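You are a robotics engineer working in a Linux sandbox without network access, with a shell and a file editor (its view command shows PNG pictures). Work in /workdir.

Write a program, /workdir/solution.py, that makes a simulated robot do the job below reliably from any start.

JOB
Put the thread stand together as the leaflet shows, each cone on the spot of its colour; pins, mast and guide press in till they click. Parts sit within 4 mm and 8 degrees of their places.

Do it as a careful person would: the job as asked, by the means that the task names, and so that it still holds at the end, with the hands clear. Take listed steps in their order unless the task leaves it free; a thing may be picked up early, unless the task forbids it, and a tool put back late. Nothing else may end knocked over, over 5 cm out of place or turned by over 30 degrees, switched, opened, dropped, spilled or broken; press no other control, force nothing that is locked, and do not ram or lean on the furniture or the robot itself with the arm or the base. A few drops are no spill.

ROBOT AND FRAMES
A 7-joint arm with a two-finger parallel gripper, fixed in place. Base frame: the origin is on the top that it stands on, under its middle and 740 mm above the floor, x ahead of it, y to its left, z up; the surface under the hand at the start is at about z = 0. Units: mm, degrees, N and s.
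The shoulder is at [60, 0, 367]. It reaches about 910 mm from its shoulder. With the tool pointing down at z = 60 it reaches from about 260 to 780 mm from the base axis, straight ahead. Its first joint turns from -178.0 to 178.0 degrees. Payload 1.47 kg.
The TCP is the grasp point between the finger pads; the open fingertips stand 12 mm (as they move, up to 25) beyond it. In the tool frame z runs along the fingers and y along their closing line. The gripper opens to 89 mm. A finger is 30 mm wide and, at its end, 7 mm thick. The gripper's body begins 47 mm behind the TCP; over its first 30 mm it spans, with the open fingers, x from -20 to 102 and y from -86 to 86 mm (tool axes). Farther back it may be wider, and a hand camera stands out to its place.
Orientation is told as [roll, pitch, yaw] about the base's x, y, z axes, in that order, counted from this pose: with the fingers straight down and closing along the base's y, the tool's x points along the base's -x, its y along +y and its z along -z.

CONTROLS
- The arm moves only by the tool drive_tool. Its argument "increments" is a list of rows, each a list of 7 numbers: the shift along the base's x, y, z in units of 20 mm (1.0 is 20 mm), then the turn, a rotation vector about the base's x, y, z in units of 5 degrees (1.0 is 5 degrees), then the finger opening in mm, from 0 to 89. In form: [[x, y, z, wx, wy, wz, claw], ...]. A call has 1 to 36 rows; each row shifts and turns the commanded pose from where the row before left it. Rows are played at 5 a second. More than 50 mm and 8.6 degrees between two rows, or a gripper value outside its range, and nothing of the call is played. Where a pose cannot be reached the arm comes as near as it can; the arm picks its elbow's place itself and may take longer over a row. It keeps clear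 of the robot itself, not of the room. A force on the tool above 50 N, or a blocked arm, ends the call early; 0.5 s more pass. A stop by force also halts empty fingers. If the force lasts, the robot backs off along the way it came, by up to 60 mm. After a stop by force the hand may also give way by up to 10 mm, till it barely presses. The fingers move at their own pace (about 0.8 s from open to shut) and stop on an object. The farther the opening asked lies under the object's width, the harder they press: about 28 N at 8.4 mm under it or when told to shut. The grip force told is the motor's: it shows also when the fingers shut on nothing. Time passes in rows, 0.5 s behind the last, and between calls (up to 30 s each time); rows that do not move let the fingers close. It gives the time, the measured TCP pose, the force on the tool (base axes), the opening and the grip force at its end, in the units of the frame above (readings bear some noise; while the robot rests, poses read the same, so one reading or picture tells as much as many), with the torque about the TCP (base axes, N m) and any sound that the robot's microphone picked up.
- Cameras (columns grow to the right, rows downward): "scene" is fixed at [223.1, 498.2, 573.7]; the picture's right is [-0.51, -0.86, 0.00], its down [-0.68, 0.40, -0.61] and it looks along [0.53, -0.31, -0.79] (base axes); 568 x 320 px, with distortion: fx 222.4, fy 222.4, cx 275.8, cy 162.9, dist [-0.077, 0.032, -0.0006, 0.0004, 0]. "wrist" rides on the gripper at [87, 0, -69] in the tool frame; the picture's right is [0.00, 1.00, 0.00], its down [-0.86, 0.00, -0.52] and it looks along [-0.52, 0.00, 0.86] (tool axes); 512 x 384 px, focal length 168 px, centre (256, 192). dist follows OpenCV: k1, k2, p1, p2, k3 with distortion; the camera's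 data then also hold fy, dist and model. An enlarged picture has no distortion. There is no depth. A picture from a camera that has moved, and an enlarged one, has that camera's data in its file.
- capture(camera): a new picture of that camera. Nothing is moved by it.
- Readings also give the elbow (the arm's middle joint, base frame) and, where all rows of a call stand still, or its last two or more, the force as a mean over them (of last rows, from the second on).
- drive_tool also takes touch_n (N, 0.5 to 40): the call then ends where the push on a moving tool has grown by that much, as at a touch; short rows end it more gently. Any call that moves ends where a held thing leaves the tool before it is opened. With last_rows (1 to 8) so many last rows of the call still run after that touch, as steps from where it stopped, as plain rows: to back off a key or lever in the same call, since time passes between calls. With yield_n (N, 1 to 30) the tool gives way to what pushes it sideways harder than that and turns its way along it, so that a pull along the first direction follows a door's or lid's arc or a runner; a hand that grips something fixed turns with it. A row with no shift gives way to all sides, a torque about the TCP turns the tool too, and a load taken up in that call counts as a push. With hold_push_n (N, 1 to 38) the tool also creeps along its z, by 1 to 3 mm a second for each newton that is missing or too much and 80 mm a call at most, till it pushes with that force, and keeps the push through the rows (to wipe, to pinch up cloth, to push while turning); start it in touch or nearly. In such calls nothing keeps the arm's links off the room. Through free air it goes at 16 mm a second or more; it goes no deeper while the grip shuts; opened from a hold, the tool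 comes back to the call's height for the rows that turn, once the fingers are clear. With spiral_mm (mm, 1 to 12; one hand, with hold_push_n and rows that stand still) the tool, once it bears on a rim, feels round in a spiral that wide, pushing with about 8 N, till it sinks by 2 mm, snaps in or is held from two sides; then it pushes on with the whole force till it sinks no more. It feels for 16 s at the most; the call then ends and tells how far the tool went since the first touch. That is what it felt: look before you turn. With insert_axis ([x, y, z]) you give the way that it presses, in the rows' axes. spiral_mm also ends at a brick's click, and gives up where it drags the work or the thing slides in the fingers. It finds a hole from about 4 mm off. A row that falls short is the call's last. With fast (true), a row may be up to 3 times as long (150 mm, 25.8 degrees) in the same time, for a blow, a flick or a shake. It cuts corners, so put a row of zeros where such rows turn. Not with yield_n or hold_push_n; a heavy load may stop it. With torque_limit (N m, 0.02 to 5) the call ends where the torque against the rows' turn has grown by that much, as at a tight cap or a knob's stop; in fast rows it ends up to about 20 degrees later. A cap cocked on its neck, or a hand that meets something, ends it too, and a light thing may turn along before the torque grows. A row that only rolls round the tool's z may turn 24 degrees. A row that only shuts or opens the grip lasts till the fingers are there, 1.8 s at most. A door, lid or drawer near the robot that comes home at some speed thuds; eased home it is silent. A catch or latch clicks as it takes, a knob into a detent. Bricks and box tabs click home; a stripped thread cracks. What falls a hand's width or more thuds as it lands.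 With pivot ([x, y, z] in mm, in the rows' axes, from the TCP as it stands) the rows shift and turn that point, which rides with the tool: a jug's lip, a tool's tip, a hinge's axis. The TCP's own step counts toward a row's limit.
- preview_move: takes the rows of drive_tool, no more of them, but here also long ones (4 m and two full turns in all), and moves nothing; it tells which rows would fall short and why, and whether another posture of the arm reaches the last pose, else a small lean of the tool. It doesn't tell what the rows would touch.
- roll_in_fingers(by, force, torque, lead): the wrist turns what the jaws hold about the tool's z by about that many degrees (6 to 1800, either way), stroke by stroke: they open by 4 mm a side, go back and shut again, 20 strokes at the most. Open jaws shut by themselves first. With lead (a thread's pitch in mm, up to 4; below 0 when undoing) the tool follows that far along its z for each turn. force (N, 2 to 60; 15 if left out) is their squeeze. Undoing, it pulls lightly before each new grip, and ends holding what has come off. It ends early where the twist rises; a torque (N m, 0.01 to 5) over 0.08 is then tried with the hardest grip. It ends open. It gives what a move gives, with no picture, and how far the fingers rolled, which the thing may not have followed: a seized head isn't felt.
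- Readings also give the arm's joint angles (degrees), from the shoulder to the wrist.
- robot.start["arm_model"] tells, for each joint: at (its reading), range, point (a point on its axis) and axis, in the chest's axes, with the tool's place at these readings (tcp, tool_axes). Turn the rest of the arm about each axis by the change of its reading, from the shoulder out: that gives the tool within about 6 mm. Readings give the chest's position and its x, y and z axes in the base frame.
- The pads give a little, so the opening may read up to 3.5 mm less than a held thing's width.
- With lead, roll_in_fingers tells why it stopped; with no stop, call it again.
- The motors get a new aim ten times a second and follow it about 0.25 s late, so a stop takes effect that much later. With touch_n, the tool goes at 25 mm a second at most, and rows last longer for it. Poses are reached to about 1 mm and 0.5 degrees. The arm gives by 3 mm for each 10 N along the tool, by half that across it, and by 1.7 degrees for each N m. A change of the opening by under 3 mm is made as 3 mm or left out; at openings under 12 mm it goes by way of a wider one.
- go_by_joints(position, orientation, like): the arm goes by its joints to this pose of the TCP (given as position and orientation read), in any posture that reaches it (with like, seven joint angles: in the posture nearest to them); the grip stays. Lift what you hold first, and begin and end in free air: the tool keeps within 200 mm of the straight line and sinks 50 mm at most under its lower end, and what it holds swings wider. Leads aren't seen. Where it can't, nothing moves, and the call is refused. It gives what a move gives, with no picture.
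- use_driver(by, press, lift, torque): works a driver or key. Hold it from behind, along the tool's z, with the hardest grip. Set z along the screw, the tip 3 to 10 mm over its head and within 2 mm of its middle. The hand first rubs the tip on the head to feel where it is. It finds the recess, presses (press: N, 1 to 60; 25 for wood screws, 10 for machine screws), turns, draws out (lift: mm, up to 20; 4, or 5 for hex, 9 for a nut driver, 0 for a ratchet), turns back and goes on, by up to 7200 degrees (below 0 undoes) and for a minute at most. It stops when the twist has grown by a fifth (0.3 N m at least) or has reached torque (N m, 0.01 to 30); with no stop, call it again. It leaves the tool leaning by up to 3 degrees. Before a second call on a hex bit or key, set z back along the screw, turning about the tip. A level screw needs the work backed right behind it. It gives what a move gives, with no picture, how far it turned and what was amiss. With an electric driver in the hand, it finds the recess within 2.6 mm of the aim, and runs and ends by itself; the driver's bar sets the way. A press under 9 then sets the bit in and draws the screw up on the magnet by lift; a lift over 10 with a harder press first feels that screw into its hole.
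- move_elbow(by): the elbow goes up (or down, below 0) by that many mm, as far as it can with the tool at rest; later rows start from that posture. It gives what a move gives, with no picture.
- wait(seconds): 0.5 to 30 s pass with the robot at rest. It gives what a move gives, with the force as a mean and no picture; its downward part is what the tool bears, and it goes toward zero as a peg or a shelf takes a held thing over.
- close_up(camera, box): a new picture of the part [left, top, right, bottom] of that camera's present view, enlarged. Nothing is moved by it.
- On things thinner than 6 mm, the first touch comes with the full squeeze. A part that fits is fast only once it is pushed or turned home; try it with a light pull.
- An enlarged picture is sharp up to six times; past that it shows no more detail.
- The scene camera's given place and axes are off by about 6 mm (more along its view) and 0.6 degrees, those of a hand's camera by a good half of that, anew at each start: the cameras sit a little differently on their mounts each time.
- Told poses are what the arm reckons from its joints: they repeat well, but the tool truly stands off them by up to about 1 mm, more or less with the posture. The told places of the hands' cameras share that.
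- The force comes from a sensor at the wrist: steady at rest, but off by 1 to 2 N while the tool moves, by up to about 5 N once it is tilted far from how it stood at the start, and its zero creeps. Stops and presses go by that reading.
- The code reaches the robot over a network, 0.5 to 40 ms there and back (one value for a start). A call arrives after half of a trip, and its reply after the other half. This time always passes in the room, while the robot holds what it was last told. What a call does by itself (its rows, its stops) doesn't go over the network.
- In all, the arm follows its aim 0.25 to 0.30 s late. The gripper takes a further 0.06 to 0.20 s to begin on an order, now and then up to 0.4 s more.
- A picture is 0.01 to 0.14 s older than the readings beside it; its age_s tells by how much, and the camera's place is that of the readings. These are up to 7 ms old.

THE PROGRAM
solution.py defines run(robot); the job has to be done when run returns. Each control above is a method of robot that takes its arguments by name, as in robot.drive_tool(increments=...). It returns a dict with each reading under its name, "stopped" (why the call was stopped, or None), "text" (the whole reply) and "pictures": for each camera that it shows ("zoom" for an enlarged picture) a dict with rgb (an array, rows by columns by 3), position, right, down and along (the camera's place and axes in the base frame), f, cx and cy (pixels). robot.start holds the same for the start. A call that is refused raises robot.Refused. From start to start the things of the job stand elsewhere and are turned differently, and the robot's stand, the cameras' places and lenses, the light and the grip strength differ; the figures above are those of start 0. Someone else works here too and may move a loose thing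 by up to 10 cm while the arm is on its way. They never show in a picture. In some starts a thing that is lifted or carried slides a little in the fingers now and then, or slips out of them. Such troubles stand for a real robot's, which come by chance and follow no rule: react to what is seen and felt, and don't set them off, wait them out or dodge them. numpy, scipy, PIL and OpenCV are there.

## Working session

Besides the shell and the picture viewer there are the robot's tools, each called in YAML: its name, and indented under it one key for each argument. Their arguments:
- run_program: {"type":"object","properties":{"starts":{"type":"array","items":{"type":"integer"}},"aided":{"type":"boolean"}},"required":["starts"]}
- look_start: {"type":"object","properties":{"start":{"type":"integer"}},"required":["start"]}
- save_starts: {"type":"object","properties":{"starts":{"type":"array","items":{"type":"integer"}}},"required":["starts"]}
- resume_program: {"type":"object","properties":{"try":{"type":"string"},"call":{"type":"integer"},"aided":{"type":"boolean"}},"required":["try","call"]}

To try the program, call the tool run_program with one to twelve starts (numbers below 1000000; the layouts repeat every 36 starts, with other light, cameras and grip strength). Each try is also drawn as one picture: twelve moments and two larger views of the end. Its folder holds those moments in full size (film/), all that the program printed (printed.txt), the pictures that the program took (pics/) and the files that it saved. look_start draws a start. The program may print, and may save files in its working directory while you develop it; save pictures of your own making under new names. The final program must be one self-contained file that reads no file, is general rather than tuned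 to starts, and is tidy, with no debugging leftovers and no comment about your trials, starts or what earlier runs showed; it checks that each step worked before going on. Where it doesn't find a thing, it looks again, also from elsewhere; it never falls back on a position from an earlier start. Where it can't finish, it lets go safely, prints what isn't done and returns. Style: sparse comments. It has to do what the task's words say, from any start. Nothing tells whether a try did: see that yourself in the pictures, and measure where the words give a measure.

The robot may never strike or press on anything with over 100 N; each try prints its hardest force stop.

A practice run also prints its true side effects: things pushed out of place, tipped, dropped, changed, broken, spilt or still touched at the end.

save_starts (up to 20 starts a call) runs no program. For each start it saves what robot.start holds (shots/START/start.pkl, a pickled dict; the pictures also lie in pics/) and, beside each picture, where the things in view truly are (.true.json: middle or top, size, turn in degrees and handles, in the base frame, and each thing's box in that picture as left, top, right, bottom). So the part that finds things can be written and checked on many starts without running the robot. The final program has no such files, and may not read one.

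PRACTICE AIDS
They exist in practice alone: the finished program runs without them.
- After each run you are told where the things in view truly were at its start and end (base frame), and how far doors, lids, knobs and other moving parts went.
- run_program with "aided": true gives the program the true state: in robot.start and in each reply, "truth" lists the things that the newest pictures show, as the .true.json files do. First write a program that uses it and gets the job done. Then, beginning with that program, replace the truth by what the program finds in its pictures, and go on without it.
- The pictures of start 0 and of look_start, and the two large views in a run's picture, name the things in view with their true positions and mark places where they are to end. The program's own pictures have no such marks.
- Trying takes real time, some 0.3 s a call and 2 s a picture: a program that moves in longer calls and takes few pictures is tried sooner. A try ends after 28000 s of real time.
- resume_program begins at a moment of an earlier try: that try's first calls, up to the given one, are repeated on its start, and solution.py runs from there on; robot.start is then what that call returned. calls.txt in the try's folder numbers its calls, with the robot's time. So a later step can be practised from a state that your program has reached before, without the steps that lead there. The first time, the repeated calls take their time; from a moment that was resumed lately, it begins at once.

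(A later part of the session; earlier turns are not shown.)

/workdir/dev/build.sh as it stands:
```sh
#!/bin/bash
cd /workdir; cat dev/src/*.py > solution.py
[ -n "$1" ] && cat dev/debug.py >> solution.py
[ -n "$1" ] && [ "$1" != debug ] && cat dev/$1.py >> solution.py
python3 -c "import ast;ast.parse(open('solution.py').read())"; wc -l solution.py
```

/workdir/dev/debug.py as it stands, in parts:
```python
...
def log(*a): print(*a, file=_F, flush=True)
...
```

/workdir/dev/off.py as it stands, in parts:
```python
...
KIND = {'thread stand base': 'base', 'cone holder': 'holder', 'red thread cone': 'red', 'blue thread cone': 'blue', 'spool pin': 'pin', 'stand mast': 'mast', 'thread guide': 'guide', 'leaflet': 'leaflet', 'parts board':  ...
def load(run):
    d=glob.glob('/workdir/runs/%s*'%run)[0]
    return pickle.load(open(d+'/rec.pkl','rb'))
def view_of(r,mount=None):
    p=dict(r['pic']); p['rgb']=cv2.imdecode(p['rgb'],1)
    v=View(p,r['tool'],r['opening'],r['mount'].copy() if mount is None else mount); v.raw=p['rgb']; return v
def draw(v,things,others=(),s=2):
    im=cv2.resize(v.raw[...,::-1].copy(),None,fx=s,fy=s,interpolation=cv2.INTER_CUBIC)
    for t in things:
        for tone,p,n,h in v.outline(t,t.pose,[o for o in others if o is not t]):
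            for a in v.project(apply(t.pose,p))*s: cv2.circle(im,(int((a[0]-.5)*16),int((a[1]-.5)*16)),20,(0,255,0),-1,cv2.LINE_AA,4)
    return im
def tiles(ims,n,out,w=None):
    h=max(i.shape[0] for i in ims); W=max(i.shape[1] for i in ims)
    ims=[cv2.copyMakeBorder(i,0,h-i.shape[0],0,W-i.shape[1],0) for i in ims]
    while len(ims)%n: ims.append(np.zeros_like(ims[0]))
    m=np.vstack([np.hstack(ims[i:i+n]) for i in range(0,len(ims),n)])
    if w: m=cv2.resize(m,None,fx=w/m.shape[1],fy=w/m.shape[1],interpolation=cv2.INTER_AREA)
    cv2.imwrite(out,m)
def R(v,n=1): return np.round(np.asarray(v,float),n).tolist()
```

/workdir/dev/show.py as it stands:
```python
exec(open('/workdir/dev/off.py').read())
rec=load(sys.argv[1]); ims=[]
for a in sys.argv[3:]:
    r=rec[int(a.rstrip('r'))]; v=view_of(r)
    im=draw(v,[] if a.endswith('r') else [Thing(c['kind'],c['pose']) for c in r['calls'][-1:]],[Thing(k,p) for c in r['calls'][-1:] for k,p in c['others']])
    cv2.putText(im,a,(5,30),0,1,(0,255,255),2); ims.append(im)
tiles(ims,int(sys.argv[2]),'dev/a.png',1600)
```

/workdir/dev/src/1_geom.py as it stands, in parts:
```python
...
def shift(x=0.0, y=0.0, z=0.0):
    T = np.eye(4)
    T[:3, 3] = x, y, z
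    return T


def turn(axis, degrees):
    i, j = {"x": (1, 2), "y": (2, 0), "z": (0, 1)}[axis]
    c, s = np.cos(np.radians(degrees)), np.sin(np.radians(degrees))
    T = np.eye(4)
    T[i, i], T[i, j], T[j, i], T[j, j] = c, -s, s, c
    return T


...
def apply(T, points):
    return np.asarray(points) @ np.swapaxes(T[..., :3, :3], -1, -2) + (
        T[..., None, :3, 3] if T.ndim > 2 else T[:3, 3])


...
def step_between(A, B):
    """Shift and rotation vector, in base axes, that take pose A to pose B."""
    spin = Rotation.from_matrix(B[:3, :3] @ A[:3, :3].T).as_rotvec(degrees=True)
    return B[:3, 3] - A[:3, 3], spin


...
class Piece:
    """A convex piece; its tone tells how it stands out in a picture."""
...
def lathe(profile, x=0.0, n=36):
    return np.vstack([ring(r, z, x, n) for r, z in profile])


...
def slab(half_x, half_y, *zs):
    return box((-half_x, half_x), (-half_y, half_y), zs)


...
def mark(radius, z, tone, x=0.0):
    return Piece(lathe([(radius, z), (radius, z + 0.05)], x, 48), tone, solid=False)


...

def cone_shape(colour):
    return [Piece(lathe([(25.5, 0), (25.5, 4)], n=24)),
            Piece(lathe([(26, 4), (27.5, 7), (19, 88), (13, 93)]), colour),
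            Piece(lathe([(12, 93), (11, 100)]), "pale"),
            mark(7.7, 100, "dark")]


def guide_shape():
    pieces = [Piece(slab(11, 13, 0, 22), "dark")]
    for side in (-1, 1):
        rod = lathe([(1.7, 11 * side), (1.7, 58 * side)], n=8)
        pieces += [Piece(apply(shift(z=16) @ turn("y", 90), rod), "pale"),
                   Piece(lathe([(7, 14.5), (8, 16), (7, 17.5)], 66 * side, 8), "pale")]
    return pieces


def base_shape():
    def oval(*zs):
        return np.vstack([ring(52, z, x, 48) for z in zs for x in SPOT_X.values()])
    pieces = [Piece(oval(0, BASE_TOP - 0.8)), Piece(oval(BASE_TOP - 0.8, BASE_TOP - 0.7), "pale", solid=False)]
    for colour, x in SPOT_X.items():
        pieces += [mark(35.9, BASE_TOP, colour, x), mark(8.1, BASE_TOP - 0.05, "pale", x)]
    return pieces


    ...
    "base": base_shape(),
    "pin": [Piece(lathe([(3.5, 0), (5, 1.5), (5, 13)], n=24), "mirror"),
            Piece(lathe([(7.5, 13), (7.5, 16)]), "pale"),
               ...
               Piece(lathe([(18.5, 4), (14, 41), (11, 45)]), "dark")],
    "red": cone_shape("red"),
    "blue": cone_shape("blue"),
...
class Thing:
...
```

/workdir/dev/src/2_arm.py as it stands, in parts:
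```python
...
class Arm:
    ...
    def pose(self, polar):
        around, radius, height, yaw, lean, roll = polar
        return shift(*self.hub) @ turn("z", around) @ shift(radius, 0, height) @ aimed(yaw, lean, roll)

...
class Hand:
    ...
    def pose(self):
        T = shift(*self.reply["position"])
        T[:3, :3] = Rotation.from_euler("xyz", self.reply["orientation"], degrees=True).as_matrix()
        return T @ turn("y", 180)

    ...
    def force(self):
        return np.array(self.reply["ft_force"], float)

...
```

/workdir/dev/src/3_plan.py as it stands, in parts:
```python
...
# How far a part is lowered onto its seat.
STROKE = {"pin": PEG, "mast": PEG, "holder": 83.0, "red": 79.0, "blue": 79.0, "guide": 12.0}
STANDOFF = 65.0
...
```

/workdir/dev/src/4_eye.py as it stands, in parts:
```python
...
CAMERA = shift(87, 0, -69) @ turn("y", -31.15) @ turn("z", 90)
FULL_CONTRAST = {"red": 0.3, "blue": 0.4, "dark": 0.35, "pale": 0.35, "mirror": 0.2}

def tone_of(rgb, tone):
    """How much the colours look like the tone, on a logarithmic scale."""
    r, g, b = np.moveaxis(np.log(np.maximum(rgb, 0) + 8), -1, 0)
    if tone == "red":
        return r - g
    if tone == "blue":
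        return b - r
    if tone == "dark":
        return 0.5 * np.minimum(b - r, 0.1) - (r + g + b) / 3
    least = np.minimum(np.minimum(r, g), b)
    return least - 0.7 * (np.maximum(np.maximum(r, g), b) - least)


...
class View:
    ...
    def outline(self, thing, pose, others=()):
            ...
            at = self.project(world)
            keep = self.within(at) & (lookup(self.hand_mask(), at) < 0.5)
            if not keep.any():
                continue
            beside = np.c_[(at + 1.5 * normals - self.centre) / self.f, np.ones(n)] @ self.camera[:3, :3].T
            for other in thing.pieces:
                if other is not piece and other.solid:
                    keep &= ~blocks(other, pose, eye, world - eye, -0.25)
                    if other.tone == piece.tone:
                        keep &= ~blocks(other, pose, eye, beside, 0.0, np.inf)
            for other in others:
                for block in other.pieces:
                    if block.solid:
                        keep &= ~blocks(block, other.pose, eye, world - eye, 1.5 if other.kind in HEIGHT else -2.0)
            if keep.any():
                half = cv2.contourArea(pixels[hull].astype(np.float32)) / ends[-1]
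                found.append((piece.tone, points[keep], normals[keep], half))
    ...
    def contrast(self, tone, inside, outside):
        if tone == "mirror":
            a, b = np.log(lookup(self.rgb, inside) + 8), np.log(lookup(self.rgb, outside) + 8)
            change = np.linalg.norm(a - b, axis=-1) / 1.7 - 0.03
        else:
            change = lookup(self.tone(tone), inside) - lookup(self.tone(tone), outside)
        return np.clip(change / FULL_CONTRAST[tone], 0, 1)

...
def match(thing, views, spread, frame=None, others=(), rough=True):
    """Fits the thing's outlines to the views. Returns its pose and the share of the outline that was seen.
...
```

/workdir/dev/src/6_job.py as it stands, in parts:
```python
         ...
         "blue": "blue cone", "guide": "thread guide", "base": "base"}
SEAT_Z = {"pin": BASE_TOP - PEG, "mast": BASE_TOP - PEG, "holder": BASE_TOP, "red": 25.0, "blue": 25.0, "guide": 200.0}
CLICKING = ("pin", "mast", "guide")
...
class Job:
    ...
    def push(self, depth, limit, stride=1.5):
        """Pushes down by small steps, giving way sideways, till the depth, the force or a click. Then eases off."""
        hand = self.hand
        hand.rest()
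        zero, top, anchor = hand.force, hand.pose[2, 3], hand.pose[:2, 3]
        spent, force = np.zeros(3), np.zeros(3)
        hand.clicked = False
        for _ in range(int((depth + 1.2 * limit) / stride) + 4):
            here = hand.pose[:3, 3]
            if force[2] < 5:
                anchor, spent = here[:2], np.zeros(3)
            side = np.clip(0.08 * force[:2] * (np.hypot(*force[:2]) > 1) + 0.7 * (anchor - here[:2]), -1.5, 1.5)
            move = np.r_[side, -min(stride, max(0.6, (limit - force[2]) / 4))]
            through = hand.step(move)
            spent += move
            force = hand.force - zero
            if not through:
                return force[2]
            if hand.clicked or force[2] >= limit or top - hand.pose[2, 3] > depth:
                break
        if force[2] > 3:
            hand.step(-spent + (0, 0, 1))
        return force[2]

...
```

```bash
cd /workdir; python3 - <<'E'
p='dev/src/1_geom.py'; s=open(p).read()
a=s.index('def cone_shape'); b=s.index('def base_shape')
s=s[:a]+'''def cone_shape(colour):
    return [Piece(lathe([(24, 0), (24, 5)], n=24)),
            Piece(lathe([(24, 5), (27.6, 7.6), (19.7, 90), (11.7, 92.8)]), colour),
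            Piece(lathe([(11.7, 92.8), (10.7, 100)]), "pale"),
            mark(7.8, 100, "dark")]


def guide_shape():
    pieces = [Piece(slab(11, 13, 0, 22), "dark")]
    for side in (-1, 1):
        rod = lathe([(1.7, 11 * side), (1.7, 57 * side)], n=8)
        pieces += [Piece(apply(shift(z=16.5) @ turn("y", 90), rod), "metal"),
                   Piece(lathe([(8.2, 15), (9, 16.5), (8.2, 18)], 65 * side, 8), "pale")]
    return pieces


'''+s[b:]
a=s.index('    "pin": [Piece'); b=s.index('    "red": cone_shape')
s=s[:a]+'''    "pin": [Piece(lathe([(3.5, 0), (4.9, 1.5), (4.9, 13)], n=24), "mirror"),
            Piece(lathe([(7.3, 13), (7.3, 14.4), (5, 15.8)]), "metal"),
            Piece(lathe([(5, 15.8), (5, 93), (3.1, 95)], n=24), "mirror"),
            mark(3.1, 95, "pale")],
    "mast": [Piece(np.vstack([slab(4.5, 6.5, 0), slab(6, 8, 1.5, 13)]), "mirror"),
             Piece(slab(8.5, 10.5, 13, 17), "dark"),
             Piece(np.vstack([slab(6, 8, 17, 202), slab(5, 7, 203)]), "mirror"),
             Piece(slab(5, 7, 203, 203.05), "pale", solid=False)],
    "holder": [Piece(lathe([(29, 0), (29, 4)]), "dark"),
               Piece(lathe([(19.1, 4), (14, 43)]), "dark"),
               Piece(lathe([(14, 43), (11.5, 45)])),
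               mark(5.4, 45, "hole")],
'''+s[b:]
s=s.replace('mark(7.8, 100, "dark")','mark(7.8, 100, "hole")')
open(p,'w').write(s)
p='dev/src/4_eye.py'; s=open(p).read()
s=s.replace('"pale": 0.35, "mirror": 0.2}','"hole": 0.3, "pale": 0.35, "metal": 0.3, "mirror": 0.2}')
s=s.replace('''    least = np.minimum(np''','''    if tone == "hole":
        return -(r + g + b) / 3
    least = np.minimum(np''')
s=s.replace('''        if tone == "mirror":
            a, b''','''        if tone in ("mirror", "metal"):
            a, b''')
s=s.replace("if other.tone == piece.tone:","if other.tone in (piece.tone, None) and piece.solid:")
open(p,'w').write(s)
p='dev/src/3_plan.py'; s=open(p).read()
s=s.replace('"red": 79.0, "blue": 79.0, "guide": 12.0','"red": 78.0, "blue": 78.0, "guide": 16.5')
open(p,'w').write(s)
p='dev/src/6_job.py'; s=open(p).read()
s=s.replace('"red": 25.0, "blue": 25.0, "guide": 200.0','"red": 25.8, "blue": 25.8, "guide": 195.2')
a=s.index('        for _ in range(int((depth'); b=s.index('            through = hand.step')
s=s[:a]+'''        for _ in range(int((depth + 1.2 * limit) / stride) + 4):
            here = hand.pose[:3, 3]
            sideways = np.hypot(*force[:2]) > 1.3
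            if force[2] < 4:
                spent = np.zeros(3)
            if force[2] < 4 or sideways:
                anchor = here[:2]
            side = np.clip(0.16 * force[:2] * sideways + 0.7 * (anchor - here[:2]), -1.5, 1.5)
            down = min(stride, max(0.6, (limit - force[2]) / 4))
            move = np.r_[side, -down * (0.4 if np.hypot(*force[:2]) > max(2, 0.25 * force[2]) else 1)]
'''+s[b:]
open(p,'w').write(s)
E
cat > dev/refit.py <<'E'
exec(open('/workdir/dev/off.py').read())
# refit.py run kinds [draw ids]: repeats the logged fits with the present code
import time
rec=load(sys.argv[1]); kinds=sys.argv[2].split(','); ims=[]
for i,r in enumerate(rec):
    for c in r['calls']:
        if c['kind'] not in kinds or (len(sys.argv)>3 and str(i) not in sys.argv[3:]): continue
        v=view_of(r); th=Thing(c['kind'],c['start']); oth=[Thing(k,p) for k,p in c['others']]
        t0=time.time(); pose,seen=match(th,[v],c['spread'],c['frame'],oth); mv,sp=step_between(th.pose,pose); th.pose=pose
        tr=[t for t in r['truth'] if KIND.get(t['name'])==th.kind]; t=min(tr,key=lambda t:np.linalg.norm(th.middle-t['centre'])) if tr else None
        print(i,th.kind,'held' if c['frame'] is not None else '','%.2f>%.2f'%(c['seen'],seen),'moved',R(mv),R(sp),'err',R(th.middle-t['centre']) if t else '','%.2fs'%(time.time()-t0))
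        if len(sys.argv)>3: ims.append(draw(v,[th],oth))
if ims: tiles(ims,2 if len(ims)<5 else 3,'dev/a.png',1600)
E
export OMP_NUM_THREADS=1 OPENBLAS_NUM_THREADS=1; python3 dev/refit.py 009 pin,mast,holder,red,blue,guide | cut -c1-120; python3 - <<'E'
exec(open('/workdir/dev/off.py').read())
rec=load('009'); last=None
for i,r in enumerate(rec[:60]):
    for t in r['truth']:
        if 'red' in t['name'] and t['centre']!=last: last=t['centre']; print(i,r['n'],last)
E
```

```text
39 pin  0.57>0.71 moved [0.3, -0.1, 0.0] [0.0, 0.0, 0.0] err [0.3, -0.1, -0.5] 0.05s
40 pin  0.41>0.60 moved [0.2, 0.3, 0.0] [0.0, 0.0, 0.0] err [0.5, 0.3, -0.5] 0.04s
53 pin  0.61>0.72 moved [0.3, -0.1, 0.0] [0.0, 0.0, 0.0] err [0.3, -0.1, -0.5] 0.04s
54 pin  0.47>0.65 moved [0.1, 0.0, 0.0] [0.0, 0.0, 0.0] err [0.5, 0.0, -0.5] 0.04s
67 pin  0.59>0.65 moved [0.5, 0.1, 0.0] [0.0, 0.0, 0.0] err [0.5, 0.1, -0.5] 0.04s
68 pin  0.46>0.67 moved [0.1, -0.1, 0.0] [0.0, 0.0, 0.0] err [0.6, 0.1, -0.5] 0.04s
81 pin  0.54>0.72 moved [1.0, 0.7, 0.0] [0.0, 0.0, 0.0] err [1.0, 0.7, -0.5] 0.04s
82 pin  0.58>0.63 moved [0.3, -0.4, 0.0] [0.0, 0.0, 0.0] err [1.2, 0.4, -0.5] 0.04s
84 pin held 0.58>0.64 moved [0.4, 0.1, -0.0] [0.0, -0.2, -0.0] err [0.6, 0.3, 0.1] 0.04s
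86 pin held 0.72>0.88 moved [0.3, -0.0, -0.4] [0.0, -0.2, 0.0] err [-0.9, 0.3, -0.3] 0.04s
89 mast  0.87>0.85 moved [-0.4, -0.1, 0.0] [0.0, 0.0, 1.1] err [-0.4, -0.1, -0.5] 0.05s
90 mast  0.53>0.90 moved [0.2, -0.1, 0.0] [0.0, 0.0, 0.1] err [-0.2, -0.3, -0.5] 0.04s
92 mast held 0.96>0.80 moved [0.4, -0.2, -0.7] [-0.1, -0.1, 0.0] err [-0.6, 0.5, 0.0] 0.05s
94 mast held 0.98>0.80 moved [0.1, 0.2, -0.4] [0.1, -0.0, 0.0] err [0.1, 0.8, 0.2] 0.05s
97 holder  0.87>0.99 moved [0.2, -0.1, 0.0] [0.0, 0.0, 0.0] err [0.2, -0.1, -0.5] 0.04s
98 holder  0.85>0.99 moved [0.1, 0.0, 0.0] [0.0, 0.0, 0.0] err [0.2, -0.1, -0.5] 0.04s
100 holder held 0.72>0.77 moved [-0.0, 0.2, -0.3] [0.1, -0.0, -0.0] err [1.3, 1.3, 0.1] 0.04s
102 holder held 0.81>0.75 moved [-0.0, -0.0, 0.2] [-0.3, 0.1, -0.0] err [1.0, 1.6, 0.1] 0.04s
104 holder  0.89>1.00 moved [-0.4, 0.0, 0.0] [0.0, 0.0, 0.0] err [-0.4, 0.0, -0.5] 0.04s
105 holder  0.85>0.99 moved [0.0, -0.1, 0.0] [0.0, 0.0, 0.0] err [-0.4, -0.1, -0.5] 0.04s
107 holder held 0.80>0.72 moved [-0.7, -0.0, 0.3] [0.0, 0.1, -0.0] err [-0.2, 0.5, -0.3] 0.04s
109 holder held 0.81>0.75 moved [2.0, -0.0, 1.9] [-0.0, -0.2, -0.0] err [-1.0, 0.5, -0.0] 0.04s
111 red  0.66>1.00 moved [0.4, 0.7, 0.0] [0.0, 0.0, 0.0] err [0.4, 0.7, 0.0] 0.04s
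112 red  0.64>0.99 moved [-0.0, -0.0, 0.0] [0.0, 0.0, 0.0] err [0.4, 0.8, 0.0] 0.04s
114 red held 0.59>0.77 moved [0.1, 0.6, -0.6] [0.1, 0.0, 0.0] err [0.4, 1.3, 0.2] 0.04s
116 red held 0.50>0.77 moved [-0.1, -0.5, 0.5] [-0.2, 0.1, 0.0] err [0.7, 1.0, 0.0] 0.04s
118 blue  0.70>0.99 moved [0.8, -0.5, 0.0] [0.0, 0.0, 0.0] err [0.8, -0.5, 0.0] 0.04s
119 blue  0.68>0.99 moved [0.1, -0.1, 0.0] [0.0, 0.0, 0.0] err [0.9, -0.6, 0.0] 0.04s
121 blue held 0.74>0.92 moved [-0.1, -1.3, 0.3] [-0.2, 0.0, 0.0] err [0.4, -0.2, 0.7] 0.04s
123 blue held 0.73>0.90 moved [0.4, 0.3, 0.3] [0.1, -0.0, 0.0] err [0.9, -0.3, 0.4] 0.04s
125 guide  0.74>0.75 moved [0.3, 1.0, 0.0] [0.0, 0.0, 0.5] err [0.3, 1.0, 0.0] 0.06s
126 guide  0.74>0.73 moved [0.3, -0.3, 0.0] [0.0, 0.0, -0.0] err [0.5, 0.7, 0.0] 0.06s
128 guide held 0.57>0.64 moved [-1.0, -0.8, 0.1] [-0.3, 0.3, 0.1] err [-0.3, -0.1, -1.2] 0.06s
130 guide held 0.59>0.62 moved [0.2, -0.1, -0.3] [0.3, -0.3, -0.0] err [-0.9, -0.6, -1.8] 0.06s
131 guide held 0.61>0.64 moved [-0.1, 0.0, 0.5] [0.4, -0.4, 0.1] err [-0.8, -0.8, -1.2] 0.06s
132 guide held 0.61>0.63 moved [0.3, 0.2, -0.1] [0.3, -0.3, 0.0] err [-0.2, -0.6, -1.4] 0.06s
0 9 [514.0, -40.0, 50.0]
39 92 [474.0, -3.0, 50.0]
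```

```bash
cd /workdir; grep -c metal dev/src/1_geom.py dev/src/4_eye.py; grep -n "sideways" dev/src/6_job.py | head -5; dev/build.sh aided
```

```text
dev/src/1_geom.py:2
dev/src/4_eye.py:2
51:        """Pushes down by small steps, giving way sideways, till the depth, the force or a click. Then eases off."""
59:            sideways = np.hypot(*force[:2]) > 1.3
62:            if force[2] < 4 or sideways:
64:            side = np.clip(0.16 * force[:2] * sideways + 0.7 * (anchor - here[:2]), -1.5, 1.5)
1219 solution.py
```

run_program:
  starts: [0,1,2,4,5,6]
  aided: true

```text
start 0: the program ran to its end; ended at 595 s after 592 calls; force stops 0; side effects: none; picture: runs/010_start0/film.png
truly, at the start (base frame, mm): thread stand base middle [328.0, -54.0, 11.0], turned -101.0 degrees; cone holder middle [450.0, 123.0, 23.0], turned -101.0 degrees; red thread cone middle [698.0, -48.0, 50.0], turned -16.0 degrees; cone holder middle [316.0, 186.0, 23.0], turned 98.0 degrees; blue thread cone middle [566.0, -44.0, 50.0], turned -152.0 degrees; spool pin middle [128.0, 291.0, 57.0], turned -30.0 degrees; spool pin middle [180.0, 261.0, 57.0], turned -30.0 degrees; stand mast middle [232.0, 231.0, 111.0], turned -30.0 degrees; thread guide middle [608.0, -154.0, 11.0], turned -127.0 degrees; leaflet middle [565.0, 239.0, 133.0], turned -45.0 degrees; parts board middle [180.0, 261.0, 11.0], turned -30.0 degrees
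truly, at the end (base frame, mm): thread stand base middle [328.0, -54.0, 11.0], turned -101.0 degrees; cone holder middle [315.0, -117.0, 44.0], turned -101.0 degrees; red thread cone middle [341.0, 9.0, 76.0], turned 26.0 degrees; cone holder middle [341.0, 9.0, 44.0], turned 104.0 degrees; blue thread cone middle [315.0, -118.0, 76.0], turned -176.0 degrees; spool pin middle [341.0, 9.0, 56.0], turned -117.0 degrees; stand mast middle [328.0, -54.0, 110.0], turned -101.0 degrees; thread guide middle [328.0, -54.0, 206.0], turned -101.0 degrees

start 1: the program ran to its end; ended at 640 s after 656 calls; force stops 0; side effects: none; picture: runs/010_start1/film.png
truly, at the start (base frame, mm): thread stand base middle [513.0, -9.0, 11.0], turned -70.0 degrees; cone holder middle [254.0, 91.0, 23.0], turned 111.0 degrees; red thread cone middle [331.0, -158.0, 50.0], turned 37.0 degrees; cone holder middle [182.0, 298.0, 23.0], turned -1.0 degrees; blue thread cone middle [774.0, -109.0, 50.0], turned 56.0 degrees; spool pin middle [283.0, 201.0, 57.0], turned -40.0 degrees; spool pin middle [329.0, 162.0, 57.0], turned -40.0 degrees; stand mast middle [375.0, 124.0, 111.0], turned -40.0 degrees; thread guide middle [665.0, -242.0, 11.0], turned 117.0 degrees
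truly, at the end (base frame, mm): thread stand base middle [513.0, -9.0, 11.0], turned -70.0 degrees; cone holder middle [536.0, -69.0, 44.0], turned 74.0 degrees; red thread cone middle [492.0, 52.0, 76.0], turned 82.0 degrees; cone holder middle [492.0, 52.0, 44.0], turned -60.0 degrees; blue thread cone middle [535.0, -68.0, 76.0], turned 58.0 degrees; spool pin middle [536.0, -69.0, 56.0], turned -126.0 degrees; stand mast middle [513.0, -9.0, 110.0], turned -70.0 degrees; thread guide middle [513.0, -9.0, 206.0], turned 110.0 degrees; leaflet middle [634.0, 171.0, 133.0], turned -45.0 degrees; parts board middle [329.0, 162.0, 11.0], turned -40.0 degrees

start 2: the program ran to its end; ended at 625 s after 637 calls; force stops 0; side effects: none; picture: runs/010_start2/film.png
truly, at the start (base frame, mm): thread stand base middle [360.0, -45.0, 11.0], turned 35.0 degrees; cone holder middle [187.0, 127.0, 23.0], turned 83.0 degrees; red thread cone middle [554.0, -187.0, 50.0], turned -115.0 degrees; cone holder middle [210.0, 276.0, 23.0], turned 31.0 degrees; blue thread cone middle [569.0, -307.0, 50.0], turned 97.0 degrees; spool pin middle [293.0, 224.0, 57.0], turned -49.0 degrees; spool pin middle [332.0, 178.0, 57.0], turned -49.0 degrees; stand mast middle [371.0, 133.0, 111.0], turned -49.0 degrees; thread guide middle [435.0, -223.0, 11.0], turned 117.0 degrees
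truly, at the end (base frame, mm): thread stand base middle [360.0, -45.0, 11.0], turned 34.0 degrees; cone holder middle [414.0, -9.0, 44.0], turned 70.0 degrees; red thread cone middle [306.0, -81.0, 76.0], turned -164.0 degrees; cone holder middle [307.0, -81.0, 44.0], turned -29.0 degrees; blue thread cone middle [413.0, -9.0, 76.0], turned 125.0 degrees; spool pin middle [414.0, -9.0, 56.0], turned -122.0 degrees; stand mast middle [360.0, -45.0, 110.0], turned -146.0 degrees; thread guide middle [360.0, -45.0, 206.0], turned -146.0 degrees; leaflet middle [565.0, 169.0, 133.0], turned -45.0 degrees; parts board middle [332.0, 178.0, 11.0], turned -49.0 degrees

start 4: the program ran to its end; ended at 88 s after 108 calls; force stops 0; side effects: cone pin0 is still touched; picture: runs/010_start4/film.png
truly, at the start (base frame, mm): thread stand base middle [394.0, 268.0, 11.0], turned 0.0 degrees; cone holder middle [199.0, 161.0, 23.0], turned -29.0 degrees; red thread cone middle [412.0, 126.0, 50.0], turned -25.0 degrees; cone holder middle [8.0, 314.0, 23.0], turned -25.0 degrees; blue thread cone middle [708.0, 251.0, 50.0], turned 116.0 degrees; spool pin middle [98.0, 333.0, 57.0], turned -17.0 degrees; spool pin middle [155.0, 316.0, 57.0], turned -17.0 degrees; stand mast middle [212.0, 298.0, 111.0], turned -17.0 degrees; thread guide middle [591.0, 81.0, 11.0], turned 134.0 degrees; leaflet middle [473.0, 494.0, 133.0], turned -1.0 degrees; parts board middle [155.0, 316.0, 11.0], turned -17.0 degrees
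truly, at the end (base frame, mm): thread stand base middle [394.0, 268.0, 11.0], turned 0.0 degrees; cone holder middle [199.0, 161.0, 23.0], turned -29.0 degrees; red thread cone middle [412.0, 126.0, 50.0], turned -25.0 degrees; cone holder middle [8.0, 314.0, 23.0], turned -25.0 degrees; blue thread cone middle [708.0, 251.0, 50.0], turned 116.0 degrees; spool pin middle [330.0, 267.0, 109.0], turned -106.0 degrees; spool pin middle [155.0, 316.0, 57.0], turned -17.0 degrees; stand mast middle [212.0, 298.0, 111.0], turned -17.0 degrees; thread guide middle [591.0, 81.0, 11.0], turned 134.0 degrees; parts board middle [155.0, 316.0, 11.0], turned -17.0 degrees; leaflet middle [473.0, 494.0, 133.0], turned -1.0 degrees
trouble pin Setback ['the held part is not seen']
~~~~~~~^^
  File "solution.py", line 982, in sight_held
    raise Setback("the held part is not seen")
<run_path>.Setback: the held part is not seen

During handling of the above exception, another exception occurred:

Traceback (most recent call last):
  File "solution.py", line 1185, in run
    try: job.run()
         ~~~~~~~^^
  File "solution.py", line 1122, in run
    self.recover(part, trouble)
    ~~~~~~~~~~~~^^^^^^^^^^^^^^^
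  File "solution.py", line 1205, in _recover
    if self.hand.held: raise RuntimeError('held')
                       ^^^^^^^^^^^^^^^^^^^^^^^^^^
RuntimeError: held

start 5: the program ran to its end; ended at 547 s after 548 calls; force stops 0; side effects: cone guide is still touched; picture: runs/010_start5/film.png
truly, at the start (base frame, mm): thread stand base middle [459.0, 8.0, 11.0], turned -113.0 degrees; cone holder middle [246.0, 103.0, 23.0], turned 76.0 degrees; red thread cone middle [592.0, -133.0, 50.0], turned -84.0 degrees; cone holder middle [344.0, 136.0, 23.0], turned -136.0 degrees; blue thread cone middle [758.0, -27.0, 50.0], turned 15.0 degrees; spool pin middle [289.0, 316.0, 57.0], turned -45.0 degrees; spool pin middle [331.0, 273.0, 57.0], turned -45.0 degrees; stand mast middle [373.0, 231.0, 111.0], turned -45.0 degrees; thread guide middle [417.0, -216.0, 11.0], turned 108.0 degrees; leaflet middle [570.0, 285.0, 133.0], turned -44.0 degrees; parts board middle [331.0, 273.0, 11.0], turned -45.0 degrees
truly, at the end (base frame, mm): thread stand base middle [459.0, 8.0, 11.0], turned -113.0 degrees; cone holder middle [434.0, -51.0, 44.0], turned 39.0 degrees; red thread cone middle [485.0, 67.0, 76.0], turned -148.0 degrees; cone holder middle [484.0, 67.0, 44.0], turned 180.0 degrees; blue thread cone middle [433.0, -50.0, 76.0], turned 13.0 degrees; spool pin middle [484.0, 67.0, 56.0], turned -133.0 degrees; stand mast middle [459.0, 8.0, 110.0], turned -113.0 degrees; thread guide middle [460.0, 10.0, 232.0], turned -112.0 degrees; leaflet middle [570.0, 285.0, 133.0], turned -44.0 degrees; parts board middle [331.0, 273.0, 11.0], turned -45.0 degrees
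trouble guide Setback ['the held part is not seen']
~~~~~~~^^
  File "solution.py", line 982, in sight_held
    raise Setback("the held part is not seen")
<run_path>.Setback: the held part is not seen

During handling of the above exception, another exception occurred:

Traceback (most recent call last):
  File "solution.py", line 1185, in run
    try: job.run()
         ~~~~~~~^^
  File "solution.py", line 1122, in run
    self.recover(part, trouble)
    ~~~~~~~~~~~~^^^^^^^^^^^^^^^
  File "solution.py", line 1205, in _recover
    if self.hand.held: raise RuntimeError('held')
                       ^^^^^^^^^^^^^^^^^^^^^^^^^^
RuntimeError: held

start 6: the program ran to its end; ended at 887 s after 993 calls; force stops 1, the hardest at 69 N; side effects: none; picture: runs/010_start6/film.png
truly, at the start (base frame, mm): thread stand base middle [368.0, 17.0, 11.0], turned -49.0 degrees; cone holder middle [455.0, 101.0, 23.0], turned -122.0 degrees; red thread cone middle [717.0, -129.0, 50.0], turned -160.0 degrees; cone holder middle [172.0, 35.0, 23.0], turned -54.0 degrees; blue thread cone middle [571.0, -67.0, 50.0], turned -102.0 degrees; spool pin middle [155.0, 300.0, 57.0], turned -55.0 degrees; spool pin middle [189.0, 250.0, 57.0], turned -55.0 degrees; stand mast middle [223.0, 201.0, 111.0], turned -55.0 degrees; thread guide middle [322.0, -207.0, 11.0], turned 121.0 degrees
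truly, at the end (base frame, mm): thread stand base middle [368.0, 17.0, 11.0], turned -49.0 degrees; cone holder middle [411.0, -30.0, 44.0], turned -95.0 degrees; red thread cone middle [326.0, 66.0, 76.0], turned -126.0 degrees; cone holder middle [326.0, 66.0, 44.0], turned 18.0 degrees; blue thread cone middle [410.0, -31.0, 76.0], turned -95.0 degrees; spool pin middle [492.0, -12.0, 6.0], turned 53.0 degrees; stand mast middle [368.0, 17.0, 110.0], turned -49.0 degrees; thread guide middle [368.0, 17.0, 206.0], turned 131.0 degrees; leaflet middle [538.0, 258.0, 133.0], turned -43.0 degrees; parts board middle [189.0, 250.0, 11.0], turned -55.0 degrees
no click
trouble mast Lost ['mast']
  now [223.0, 201.0, 111.0] 0
trouble mast Lost ['mast']
  now [223.0, 201.0, 111.0] 0
trouble blue Lost ['blue']
  now [483.0, -106.0, 50.0] 0
```

```bash
cd /workdir; cat > dev/sum.sh <<'E'
#!/bin/bash
# brief of runs: troubles, pushes, low fits
for d in /workdir/runs/$1*; do echo "== $(basename $d) $(grep -c snap $d/log.txt) snaps $(tail -1 $d/log.txt | cut -c1-70)"
grep -E '^!  (take|put|press|lower|release|search|stage|calib|check)|RECOVER|lower False|press False|thud|left the tool|stopped' $d/log.txt | grep -v "^   #.*touch" | cut -c1-140 | head -${2:-8}; done
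E
chmod +x dev/sum.sh; dev/sum.sh 010; grep -h ' fit ' runs/010*/log.txt | awk '$5<0.6' | cut -c1-150 | head -40; grep -n "install pin" runs/010_start6/log.txt
```

```text
== 010_start0 4 snaps mount [-0.35, -3.58, 4.06] [0.16, -0.2, 0.23]
   #349 drive 28 [347.8, 9.7, 138.2] F [0.4, 0.3, 0.1] w 31.7 27.8 stopped in row 7: the force on the tool changed by as much as was aske
   #402 drive 28 [321.7, -122.8, 137.6] F [0.5, 0.3, 0.1] w 32.4 27.8 stopped in row 7: the force on the tool changed by as much as was aske
< lower False
   #414 drive 28 [323.0, -123.2, 137.7] F [0.2, 0.1, 0.2] w 32.4 28.0 stopped in row 6: the force on the tool changed by as much as was aske
< lower False
   #547 drive 6 [327.9, -53.5, 238.9] F [0.3, -0.1, 0.1] w 25.9 27.7 stopped in row 5: the force on the tool changed by as much as was aske
== 010_start1 4 snaps mount [-0.51, -1.97, 5.33] [0.08, 0.12, -0.25]
   #372 drive 28 [492.0, 61.5, 138.6] F [0.1, -0.4, -0.2] w 31.9 27.6 stopped in row 7: the force on the tool changed by as much as was aske
   #430 drive 28 [547.4, -68.6, 141.1] F [-0.4, -0.4, -0.2] w 30.8 24.8 stopped in row 6: the force on the tool changed by as much as was as
   #576 drive 6 [514.5, -9.2, 238.5] F [-0.1, 0.3, -0.2] w 25.8 27.8 stopped in row 5: the force on the tool changed by as much as was aske
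< lower False
   #596 drive 6 [514.9, -10.7, 239.6] F [-0.5, -0.1, 0.8] w 25.8 27.8 stopped in row 5: the force on the tool changed by as much as was aske
< lower False
== 010_start2 4 snaps mount [-3.22, -1.98, 4.63] [-0.16, -0.15, 0.04]
   #394 drive 28 [424.0, -10.4, 139.1] F [-0.8, 0.1, -2.2] w 31.4 28.1 stopped in row 7: the force on the tool changed by as much as was ask
   #409 drive 20 [423.6, -10.0, 126.2] F [0.2, -0.1, -4.3] w 32.6 28.5 stopped in row 3: the force on the tool changed by as much as was ask
< lower False
   #421 drive 28 [424.0, -10.2, 139.1] F [-0.3, 0.4, -2.0] w 32.6 27.2 stopped in row 7: the force on the tool changed by as much as was ask
   #558 drive 6 [361.3, -44.6, 237.7] F [-0.4, 0.2, 0.8] w 25.9 27.8 stopped in row 5: the force on the tool changed by as much as was aske
< lower False
   #575 drive 6 [364.1, -43.8, 239.2] F [0.1, 0.2, 1.0] w 25.9 28.0 stopped in row 5: the force on the tool changed by as much as was aske
< lower False
== 010_start4 0 snaps mount [-3.76, 3.53, 6.6] [0.39, 0.34, 0.2]
!  put Setback the held part is not seen
RECOVER pin Setback ['the held part is not seen']
== 010_start5 3 snaps mount [2.69, 0.21, 1.58] [-0.05, -0.19, -0.13]
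   #345 drive 28 [492.6, 69.8, 136.8] F [-0.2, 0.5, -0.7] w 31.7 28.2 stopped in row 7: the force on the tool changed by as much as was aske
< lower False
   #355 drive 28 [494.7, 70.4, 138.0] F [0.0, 0.3, -0.9] w 31.7 28.6 stopped in row 6: the force on the tool changed by as much as was aske
< lower False
   #414 drive 28 [439.8, -57.0, 137.1] F [0.5, 0.2, -1.2] w 31.2 28.4 stopped in row 7: the force on the tool changed by as much as was aske
!  put Setback the held part is not seen
RECOVER guide Setback ['the held part is not seen']
== 010_start6 3 snaps mount [1.98, 0.24, -6.29] [-0.11, 0.68, 0.23]
< lower False
< lower False
   #212 drive 1 [325.3, 65.4, 127.6] F [0.1, -0.2, 3.4] w 0.0 22.6 heard: snap stopped in row 1: the force on the tool passed its limit at 6
< lower False
< lower False
< lower False
< lower False
< lower False
 fit v96 guide seen 0.53 at [327.2, -54.8, 260.1] moved [-0.4, -1.2, -1.7] [-0.5, 0.1, 0.1] err [-0.8, -2.8, -0.9] tilt 0 dyaw -0.3
 fit v98 guide seen 0.50 at [327.1, -54.6, 230.8] moved [0.0, -0.1, -0.4] [-0.3, 0.1, -0.1] err [0.1, -2.6, -2.2] tilt 0 dyaw 0.1
 fit v94 guide seen 0.57 at [514.0, -7.1, 260.1] moved [-0.3, 1.7, -2.4] [0.8, 0.3, 0.3] err [0.0, 2.9, -1.9] tilt 1 dyaw 0.6
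 fit v42 pin seen 0.49 at [330.2, 265.6, 109.2] moved [-0.9, -1.1, 0.5] [-0.5, 0.4, -0.0] err [0.2, -1.4, 0.2] tilt 0 dyaw 
 fit v96 guide seen 0.51 at [458.9, 5.3, 260.5] moved [-0.7, -1.8, -1.7] [-1.0, 0.4, -0.1] err [-1.1, -1.7, -1.5] tilt 1 dyaw -0.3
 fit v98 guide seen 0.49 at [459.2, 8.3, 230.1] moved [-0.1, 0.0, -0.2] [-0.1, 0.0, 0.1] err [-0.8, -1.7, -1.9] tilt 1 dyaw -0.7
 fit v63 mast seen 0.44 at [224.0, 201.5, 110.5] moved [1.0, 0.5, 0.0] [0.0, 0.0, -0.0] err [1.0, 0.5, -0.5] tilt 0 dyaw -0.0
 fit v76 mast seen 0.45 at [223.7, 201.4, 110.5] moved [0.7, 0.4, 0.0] [0.0, 0.0, -0.0] err [0.7, 0.4, -0.5] tilt 0 dyaw -0.0
 fit v89 mast seen 0.50 at [223.8, 201.4, 110.5] moved [0.8, 0.4, 0.0] [0.0, 0.0, 0.0] err [0.8, 0.4, -0.5] tilt 0 dyaw 0.0
 fit v118 blue seen 0.08 at [560.4, -72.5, 50.0] moved [-10.6, -5.5, 0.0] [0.0, 0.0, 0.0] err [77.4, 33.5, 0.0] tilt 0 dyaw 
25:> install pin 64.0 call 85
160:> install pin -64.0 call 215
```

```bash
cd /workdir; sed -n 25,160p runs/010_start6/log.txt | cut -c1-135 | sed 's/drive //' | awk '/^   #/{ if (p) print; next} {print} /> lower|> press/{p=1} /< lower/{p=0}' | sed -n '1,52p;84,125p'
```

```text
> install pin 64.0 call 85
> take pin 12.5 call 85
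 fit v39 pin seen 0.71 at [155.0, 299.8, 56.5] moved [-0.0, -0.2, 0.0] [0.0, 0.0, 0.0] err [-0.0, -0.2, -0.5] tilt 0 dyaw 
 fit v40 pin seen 0.65 at [154.7, 300.0, 56.5] moved [-0.3, 0.2, 0.0] [0.0, 0.0, 0.0] err [-0.3, 0.0, -0.5] tilt 0 dyaw 
> put call 98
 fit v41 base seen 0.98 at [367.9, 17.6, 21.2] moved [-0.1, 0.0, 0.0] [0.0, 0.0, 0.0] err [-0.1, 0.6, 10.2] tilt 0 dyaw -0.2
 fit v42 pin seen 0.76 at [326.6, 66.7, 109.4] moved [0.3, 0.0, 0.5] [0.0, -0.1, 0.0] err [-0.4, -0.3, -0.6] tilt 0 dyaw 
 fit v43 base seen 0.97 at [367.8, 17.9, 21.2] moved [-0.1, 0.3, 0.0] [0.0, 0.0, 0.0] err [-0.2, 0.9, 10.2] tilt 0 dyaw -0.1
 fit v44 pin seen 0.81 at [325.0, 64.9, 76.6] moved [-1.8, -0.5, -0.4] [-0.3, 0.8, -0.0] err [-1.0, -0.1, -0.4] tilt 0 dyaw 
> lower pin 8.7 call 113
> push 14 12 call 113
   #115 1 [327.7, 66.6, 95.5] F [0.2, -0.3, -0.6] w 10.1 28.1 
   #116 1 [328.0, 66.7, 94.3] F [0.2, -0.3, -0.6] w 10.1 28.0 
   #117 1 [327.9, 66.6, 92.4] F [0.4, -0.4, -0.8] w 10.1 27.8 
   #118 1 [327.6, 66.8, 91.1] F [0.0, -0.3, -0.6] w 10.1 28.3 
   #119 1 [327.4, 66.7, 90.6] F [-1.5, -0.6, 3.3] w 10.1 27.5 
   #120 1 [327.5, 66.6, 89.4] F [-0.2, -0.5, 2.2] w 10.1 28.0 
   #121 1 [327.6, 66.6, 88.7] F [-0.8, -0.4, 4.8] w 10.1 28.2 
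   #122 1 [327.7, 66.5, 88.0] F [-1.1, -0.6, 6.7] w 10.1 27.7 
   #123 1 [327.5, 66.6, 87.5] F [-0.8, -1.4, 8.0] w 10.1 28.2 
   #124 1 [327.5, 66.6, 87.5] F [-0.6, -1.6, 9.0] w 10.1 27.7 
   #125 1 [327.3, 66.6, 85.2] F [0.2, -1.3, 5.1] w 10.1 27.4 
   #126 1 [327.3, 66.6, 84.9] F [-0.7, -1.3, 7.6] w 10.1 28.0 
   #127 1 [327.4, 66.4, 84.5] F [-1.3, 0.2, 11.2] w 10.1 27.7 
   #128 1 [327.1, 66.6, 89.7] F [0.5, -0.3, 0.1] w 10.1 28.0 
< push 12.1
> push 14 12 call 128
   #130 1 [327.3, 66.6, 89.4] F [0.1, -0.1, 2.3] w 10.1 28.0 
   #131 1 [327.5, 66.6, 88.4] F [-0.7, -0.2, 5.3] w 10.1 28.3 
   #132 1 [327.8, 66.4, 87.3] F [-1.3, -0.5, 7.7] w 10.1 27.8 
   #133 1 [327.2, 66.7, 85.5] F [-0.6, -1.0, 5.7] w 10.1 27.4 
   #134 1 [327.6, 66.4, 84.9] F [-1.7, -0.6, 8.7] w 10.1 27.9 
   #135 1 [327.6, 66.4, 84.8] F [-2.2, -0.3, 10.1] w 10.1 27.7 
   #136 1 [327.5, 66.5, 84.7] F [-1.3, -0.7, 9.5] w 10.1 27.8 
   #137 1 [327.5, 66.5, 84.4] F [-1.9, -1.1, 11.8] w 10.1 27.8 
   #138 1 [327.6, 66.3, 84.2] F [-1.8, 0.3, 12.4] w 10.1 28.2 
   #139 1 [327.6, 66.7, 83.9] F [-1.3, -1.3, 13.8] w 10.1 28.4 
   #140 1 [327.5, 66.3, 89.9] F [1.1, 0.0, -0.3] w 10.1 27.8 
< push 13.200000000000001
< lower False
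 fit v45 pin seen 1.00 at [324.6, 66.5, 71.6] moved [-2.2, -0.8, -0.4] [-0.5, 1.2, 0.0] err [-2.4, -0.5, -1.4] tilt 2 dyaw 
> lower pin 8.7 call 144
> push 14 12 call 144
   #146 1 [330.5, 67.9, 96.3] F [0.5, -0.2, -0.5] w 10.1 28.3 
   #147 1 [330.3, 67.7, 95.0] F [0.2, -0.6, -0.8] w 10.1 28.0 
   #148 1 [330.0, 67.8, 93.1] F [-0.1, -0.1, -0.4] w 10.1 27.4 
   #149 1 [330.3, 67.9, 92.2] F [0.0, 0.0, 1.6] w 10.1 28.0 
   #150 1 [330.5, 67.9, 92.2] F [-1.1, -0.5, 6.6] w 10.1 28.0 
   #151 1 [330.7, 68.0, 92.2] F [-2.0, -0.7, 10.1] w 10.1 27.7 
   #152 1 [330.6, 68.1, 92.2] F [-2.1, -1.3, 12.7] w 10.1 27.5 
   #153 1 [330.3, 68.1, 92.4] F [0.2, -0.4, -0.8] w 10.1 27.9 
< push 13.2
   #186 1 [327.9, 66.9, 87.3] F [-1.9, -0.5, 7.5] w 10.1 28.3 
   #187 1 [327.3, 66.6, 85.4] F [0.4, 0.9, 3.4] w 10.1 27.7 
   #188 1 [327.6, 67.0, 84.7] F [0.5, -1.0, 5.6] w 10.1 28.3 
   #189 1 [327.6, 66.8, 84.3] F [-0.3, 0.5, 8.5] w 10.1 28.1 
   #190 1 [327.7, 66.6, 83.7] F [-1.4, 0.8, 11.7] w 10.1 28.0 
   #191 1 [327.8, 66.6, 83.6] F [-1.7, 0.5, 13.1] w 10.1 27.9 
   #192 1 [327.3, 66.8, 84.0] F [2.2, -0.2, -2.5] w 10.1 27.6 
< push 12.299999999999999
< lower True
> release call 192
> press pin call 194
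   #196 2 [325.9, 65.5, 167.2] F [-0.1, -0.3, -0.9] w 23.5 0.1 
 fit v47 base seen 1.00 at [367.9, 17.7, 21.2] moved [0.1, -0.2, 0.0] [0.0, 0.0, -0.0] err [-0.1, 0.7, 10.2] tilt 0 dyaw -0.2
   #199 2 [326.2, 65.7, 167.3] F [-0.1, -0.1, -0.8] w 0.0 22.6 
   #200 8 [326.1, 66.6, 136.4] F [0.5, -0.1, -0.1] w 0.0 22.7 
> push 12 48 call 200
   #202 1 [326.1, 66.5, 135.1] F [0.3, -0.3, 0.0] w 0.0 22.3 
   #203 1 [326.2, 66.6, 133.8] F [0.4, -0.4, 0.0] w 0.0 22.7 
   #204 1 [326.8, 66.9, 132.9] F [0.2, -0.4, 2.9] w 0.0 21.9 
   #205 1 [327.6, 66.6, 132.8] F [0.5, 0.1, 4.3] w 0.0 21.9 
   #206 1 [328.4, 66.8, 132.6] F [0.3, 0.0, 9.2] w 0.0 21.8 
   #207 1 [327.5, 67.5, 132.3] F [0.7, 0.0, 10.9] w 0.0 21.4 
   #208 1 [328.0, 67.2, 131.9] F [0.5, -0.1, 13.7] w 0.0 22.2 
   #209 1 [327.5, 67.3, 131.5] F [0.7, 0.0, 15.5] w 0.0 21.3 
   #210 1 [328.0, 67.6, 131.1] F [0.8, -0.3, 17.5] w 0.0 21.9 
   #211 1 [328.5, 67.2, 130.7] F [1.0, 0.0, 21.3] w 0.0 21.7 
   #212 1 [325.3, 65.4, 127.6] F [0.1, -0.2, 3.4] w 0.0 22.6 heard: snap stopped in row 1: the force on the tool passed its limit
< push 4.0
   #213 11 [326.2, 66.7, 168.1] F [0.5, 0.0, -0.5] w 0.0 23.7 
< press True
 fit v48 base seen 1.00 at [367.9, 17.5, 21.2] moved [-0.0, -0.2, 0.0] [0.0, 0.0, -0.0] err [-0.1, 0.5, 10.2] tilt 0 dyaw -0.2
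> install pin -64.0 call 215
```

```bash
cd /workdir; for d in runs/009* runs/010*; do echo $d; grep -B1 snap $d/log.txt | grep -v '^--' | sed 's/.*drive//' | awk '{gsub(/[\[\],]/,""); printf "z%s F%s w%s | ", $4,$8,$10} NR%2==0{print ""}'; done; sed -n '160,330p' runs/010_start6/log.txt | cut -c1-135 | grep -v '^   #' | head -60
```

```text
runs/009_start3
z131.4 F15.3 w0.0 | z127.6 F13.6 w0.0 | 
z236.9 F23.7 w0.0 | z235.9 F27.5 w0.0 | 
z242.9 F21.7 w0.0 | z242.1 F24.2 w0.0 | 
runs/010_start0
z131.5 F20.2 w0.0 | z127.6 F14.1 w0.0 | 
z131.3 F17.2 w0.0 | z127.4 F11.9 w0.0 | 
z237.2 F13.7 w0.0 | z236.0 F16.0 w0.0 | 
z243.1 F16.6 w0.0 | z242.0 F17.5 w0.0 | 
runs/010_start1
z131.1 F21.7 w0.0 | z127.4 F18.5 w0.0 | 
z131.0 F17.0 w0.0 | z127.4 F14.6 w0.0 | 
z236.6 F21.1 w0.0 | z235.7 F23.1 w0.0 | 
z242.6 F27.3 w0.0 | z242.3 F30.5 w0.0 | 
runs/010_start2
z129.4 F11.8 w0.0 | z128.0 F11.9 w0.0 | 
z131.3 F16.4 w0.0 | z127.4 F13.7 w0.0 | 
z236.9 F18.2 w0.0 | z236.1 F23.5 w0.0 | 
z243.1 F18.5 w0.0 | z242.0 F22.0 w0.0 | 
runs/010_start4
runs/010_start5
z130.4 F16.9 w0.0 | z126.9 F13.8 w0.0 | 
z130.6 F18.5 w0.0 | z127.2 F12.8 w0.0 | 
z236.2 F21.5 w0.0 | z235.1 F25.2 w0.0 | 
runs/010_start6
z130.7 F21.3 w0.0 | z127.6 F3.4 w0.0 | 
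z236.4 F13.9 w0.0 | z235.6 F16.4 w0.0 | 
z242.1 F26.9 w0.0 | z241.5 F29.1 w0.0 | 
> install pin -64.0 call 215
> take pin 12.5 call 215
 fit v49 pin seen 0.65 at [189.2, 250.6, 56.5] moved [0.2, 0.6, 0.0] [0.0, 0.0, 0.0] err [0.2, 0.6, -0.5] tilt 0 dyaw 
 fit v50 pin seen 0.67 at [189.0, 250.8, 56.5] moved [-0.2, 0.3, 0.0] [0.0, 0.0, 0.0] err [-0.0, 0.8, -0.5] tilt 0 dyaw 
> put call 229
 fit v51 base seen 1.00 at [367.6, 17.5, 21.2] moved [-0.2, -0.0, 0.0] [0.0, 0.0, 0.0] err [-0.4, 0.5, 10.2] tilt 0 dyaw -0.2
 fit v52 pin seen 0.67 at [409.5, -32.0, 108.6] moved [-0.7, -0.1, -0.6] [-0.0, 0.3, -0.0] err [0.5, -0.0, -0.4] tilt 0 dyaw 
 fit v53 base seen 0.99 at [367.6, 17.7, 21.2] moved [-0.0, 0.3, 0.0] [0.0, 0.0, -0.0] err [-0.4, 0.7, 10.2] tilt 0 dyaw -0.2
 fit v54 pin seen 1.00 at [408.6, -31.2, 76.1] moved [-1.7, -0.1, -0.2] [-0.1, 0.7, -0.0] err [-1.4, -0.2, 0.1] tilt 0 dyaw 
> lower pin 8.7 call 246
> push 14 12 call 246
< push 12.2
> push 14 12 call 264
< push 12.4
< lower False
 fit v55 pin seen 0.99 at [408.3, -30.5, 72.4] moved [-1.7, -0.2, -0.8] [-0.1, 1.0, -0.0] err [-1.7, 0.5, -0.6] tilt 1 dyaw 
> lower pin 8.7 call 281
> push 14 12 call 281
< push 14.0
> push 14 12 call 290
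< push 12.1
> push 14 12 call 308
< push 12.7
< lower False
 fit v56 pin seen 0.72 at [405.3, -31.2, 70.7] moved [-5.0, -0.4, -1.3] [-0.2, 2.5, -0.0] err [-4.7, -0.2, -2.3] tilt 5 dyaw 
> lower pin 8.7 call 325
> push 14 12 call 325
< push 10.3
> push 13.447496687720022 12 call 340
< push 14.2
< lower False
 fit v57 pin seen 0.75 at [408.5, -30.4, 72.2] moved [-1.6, -0.2, -0.3] [-0.1, 1.0, 0.0] err [-4.5, -0.4, -3.8] tilt 4 dyaw 
> lower pin 8.7 call 360
> push 14 12 call 360
< push 6.5
> push 14 12 call 378
```

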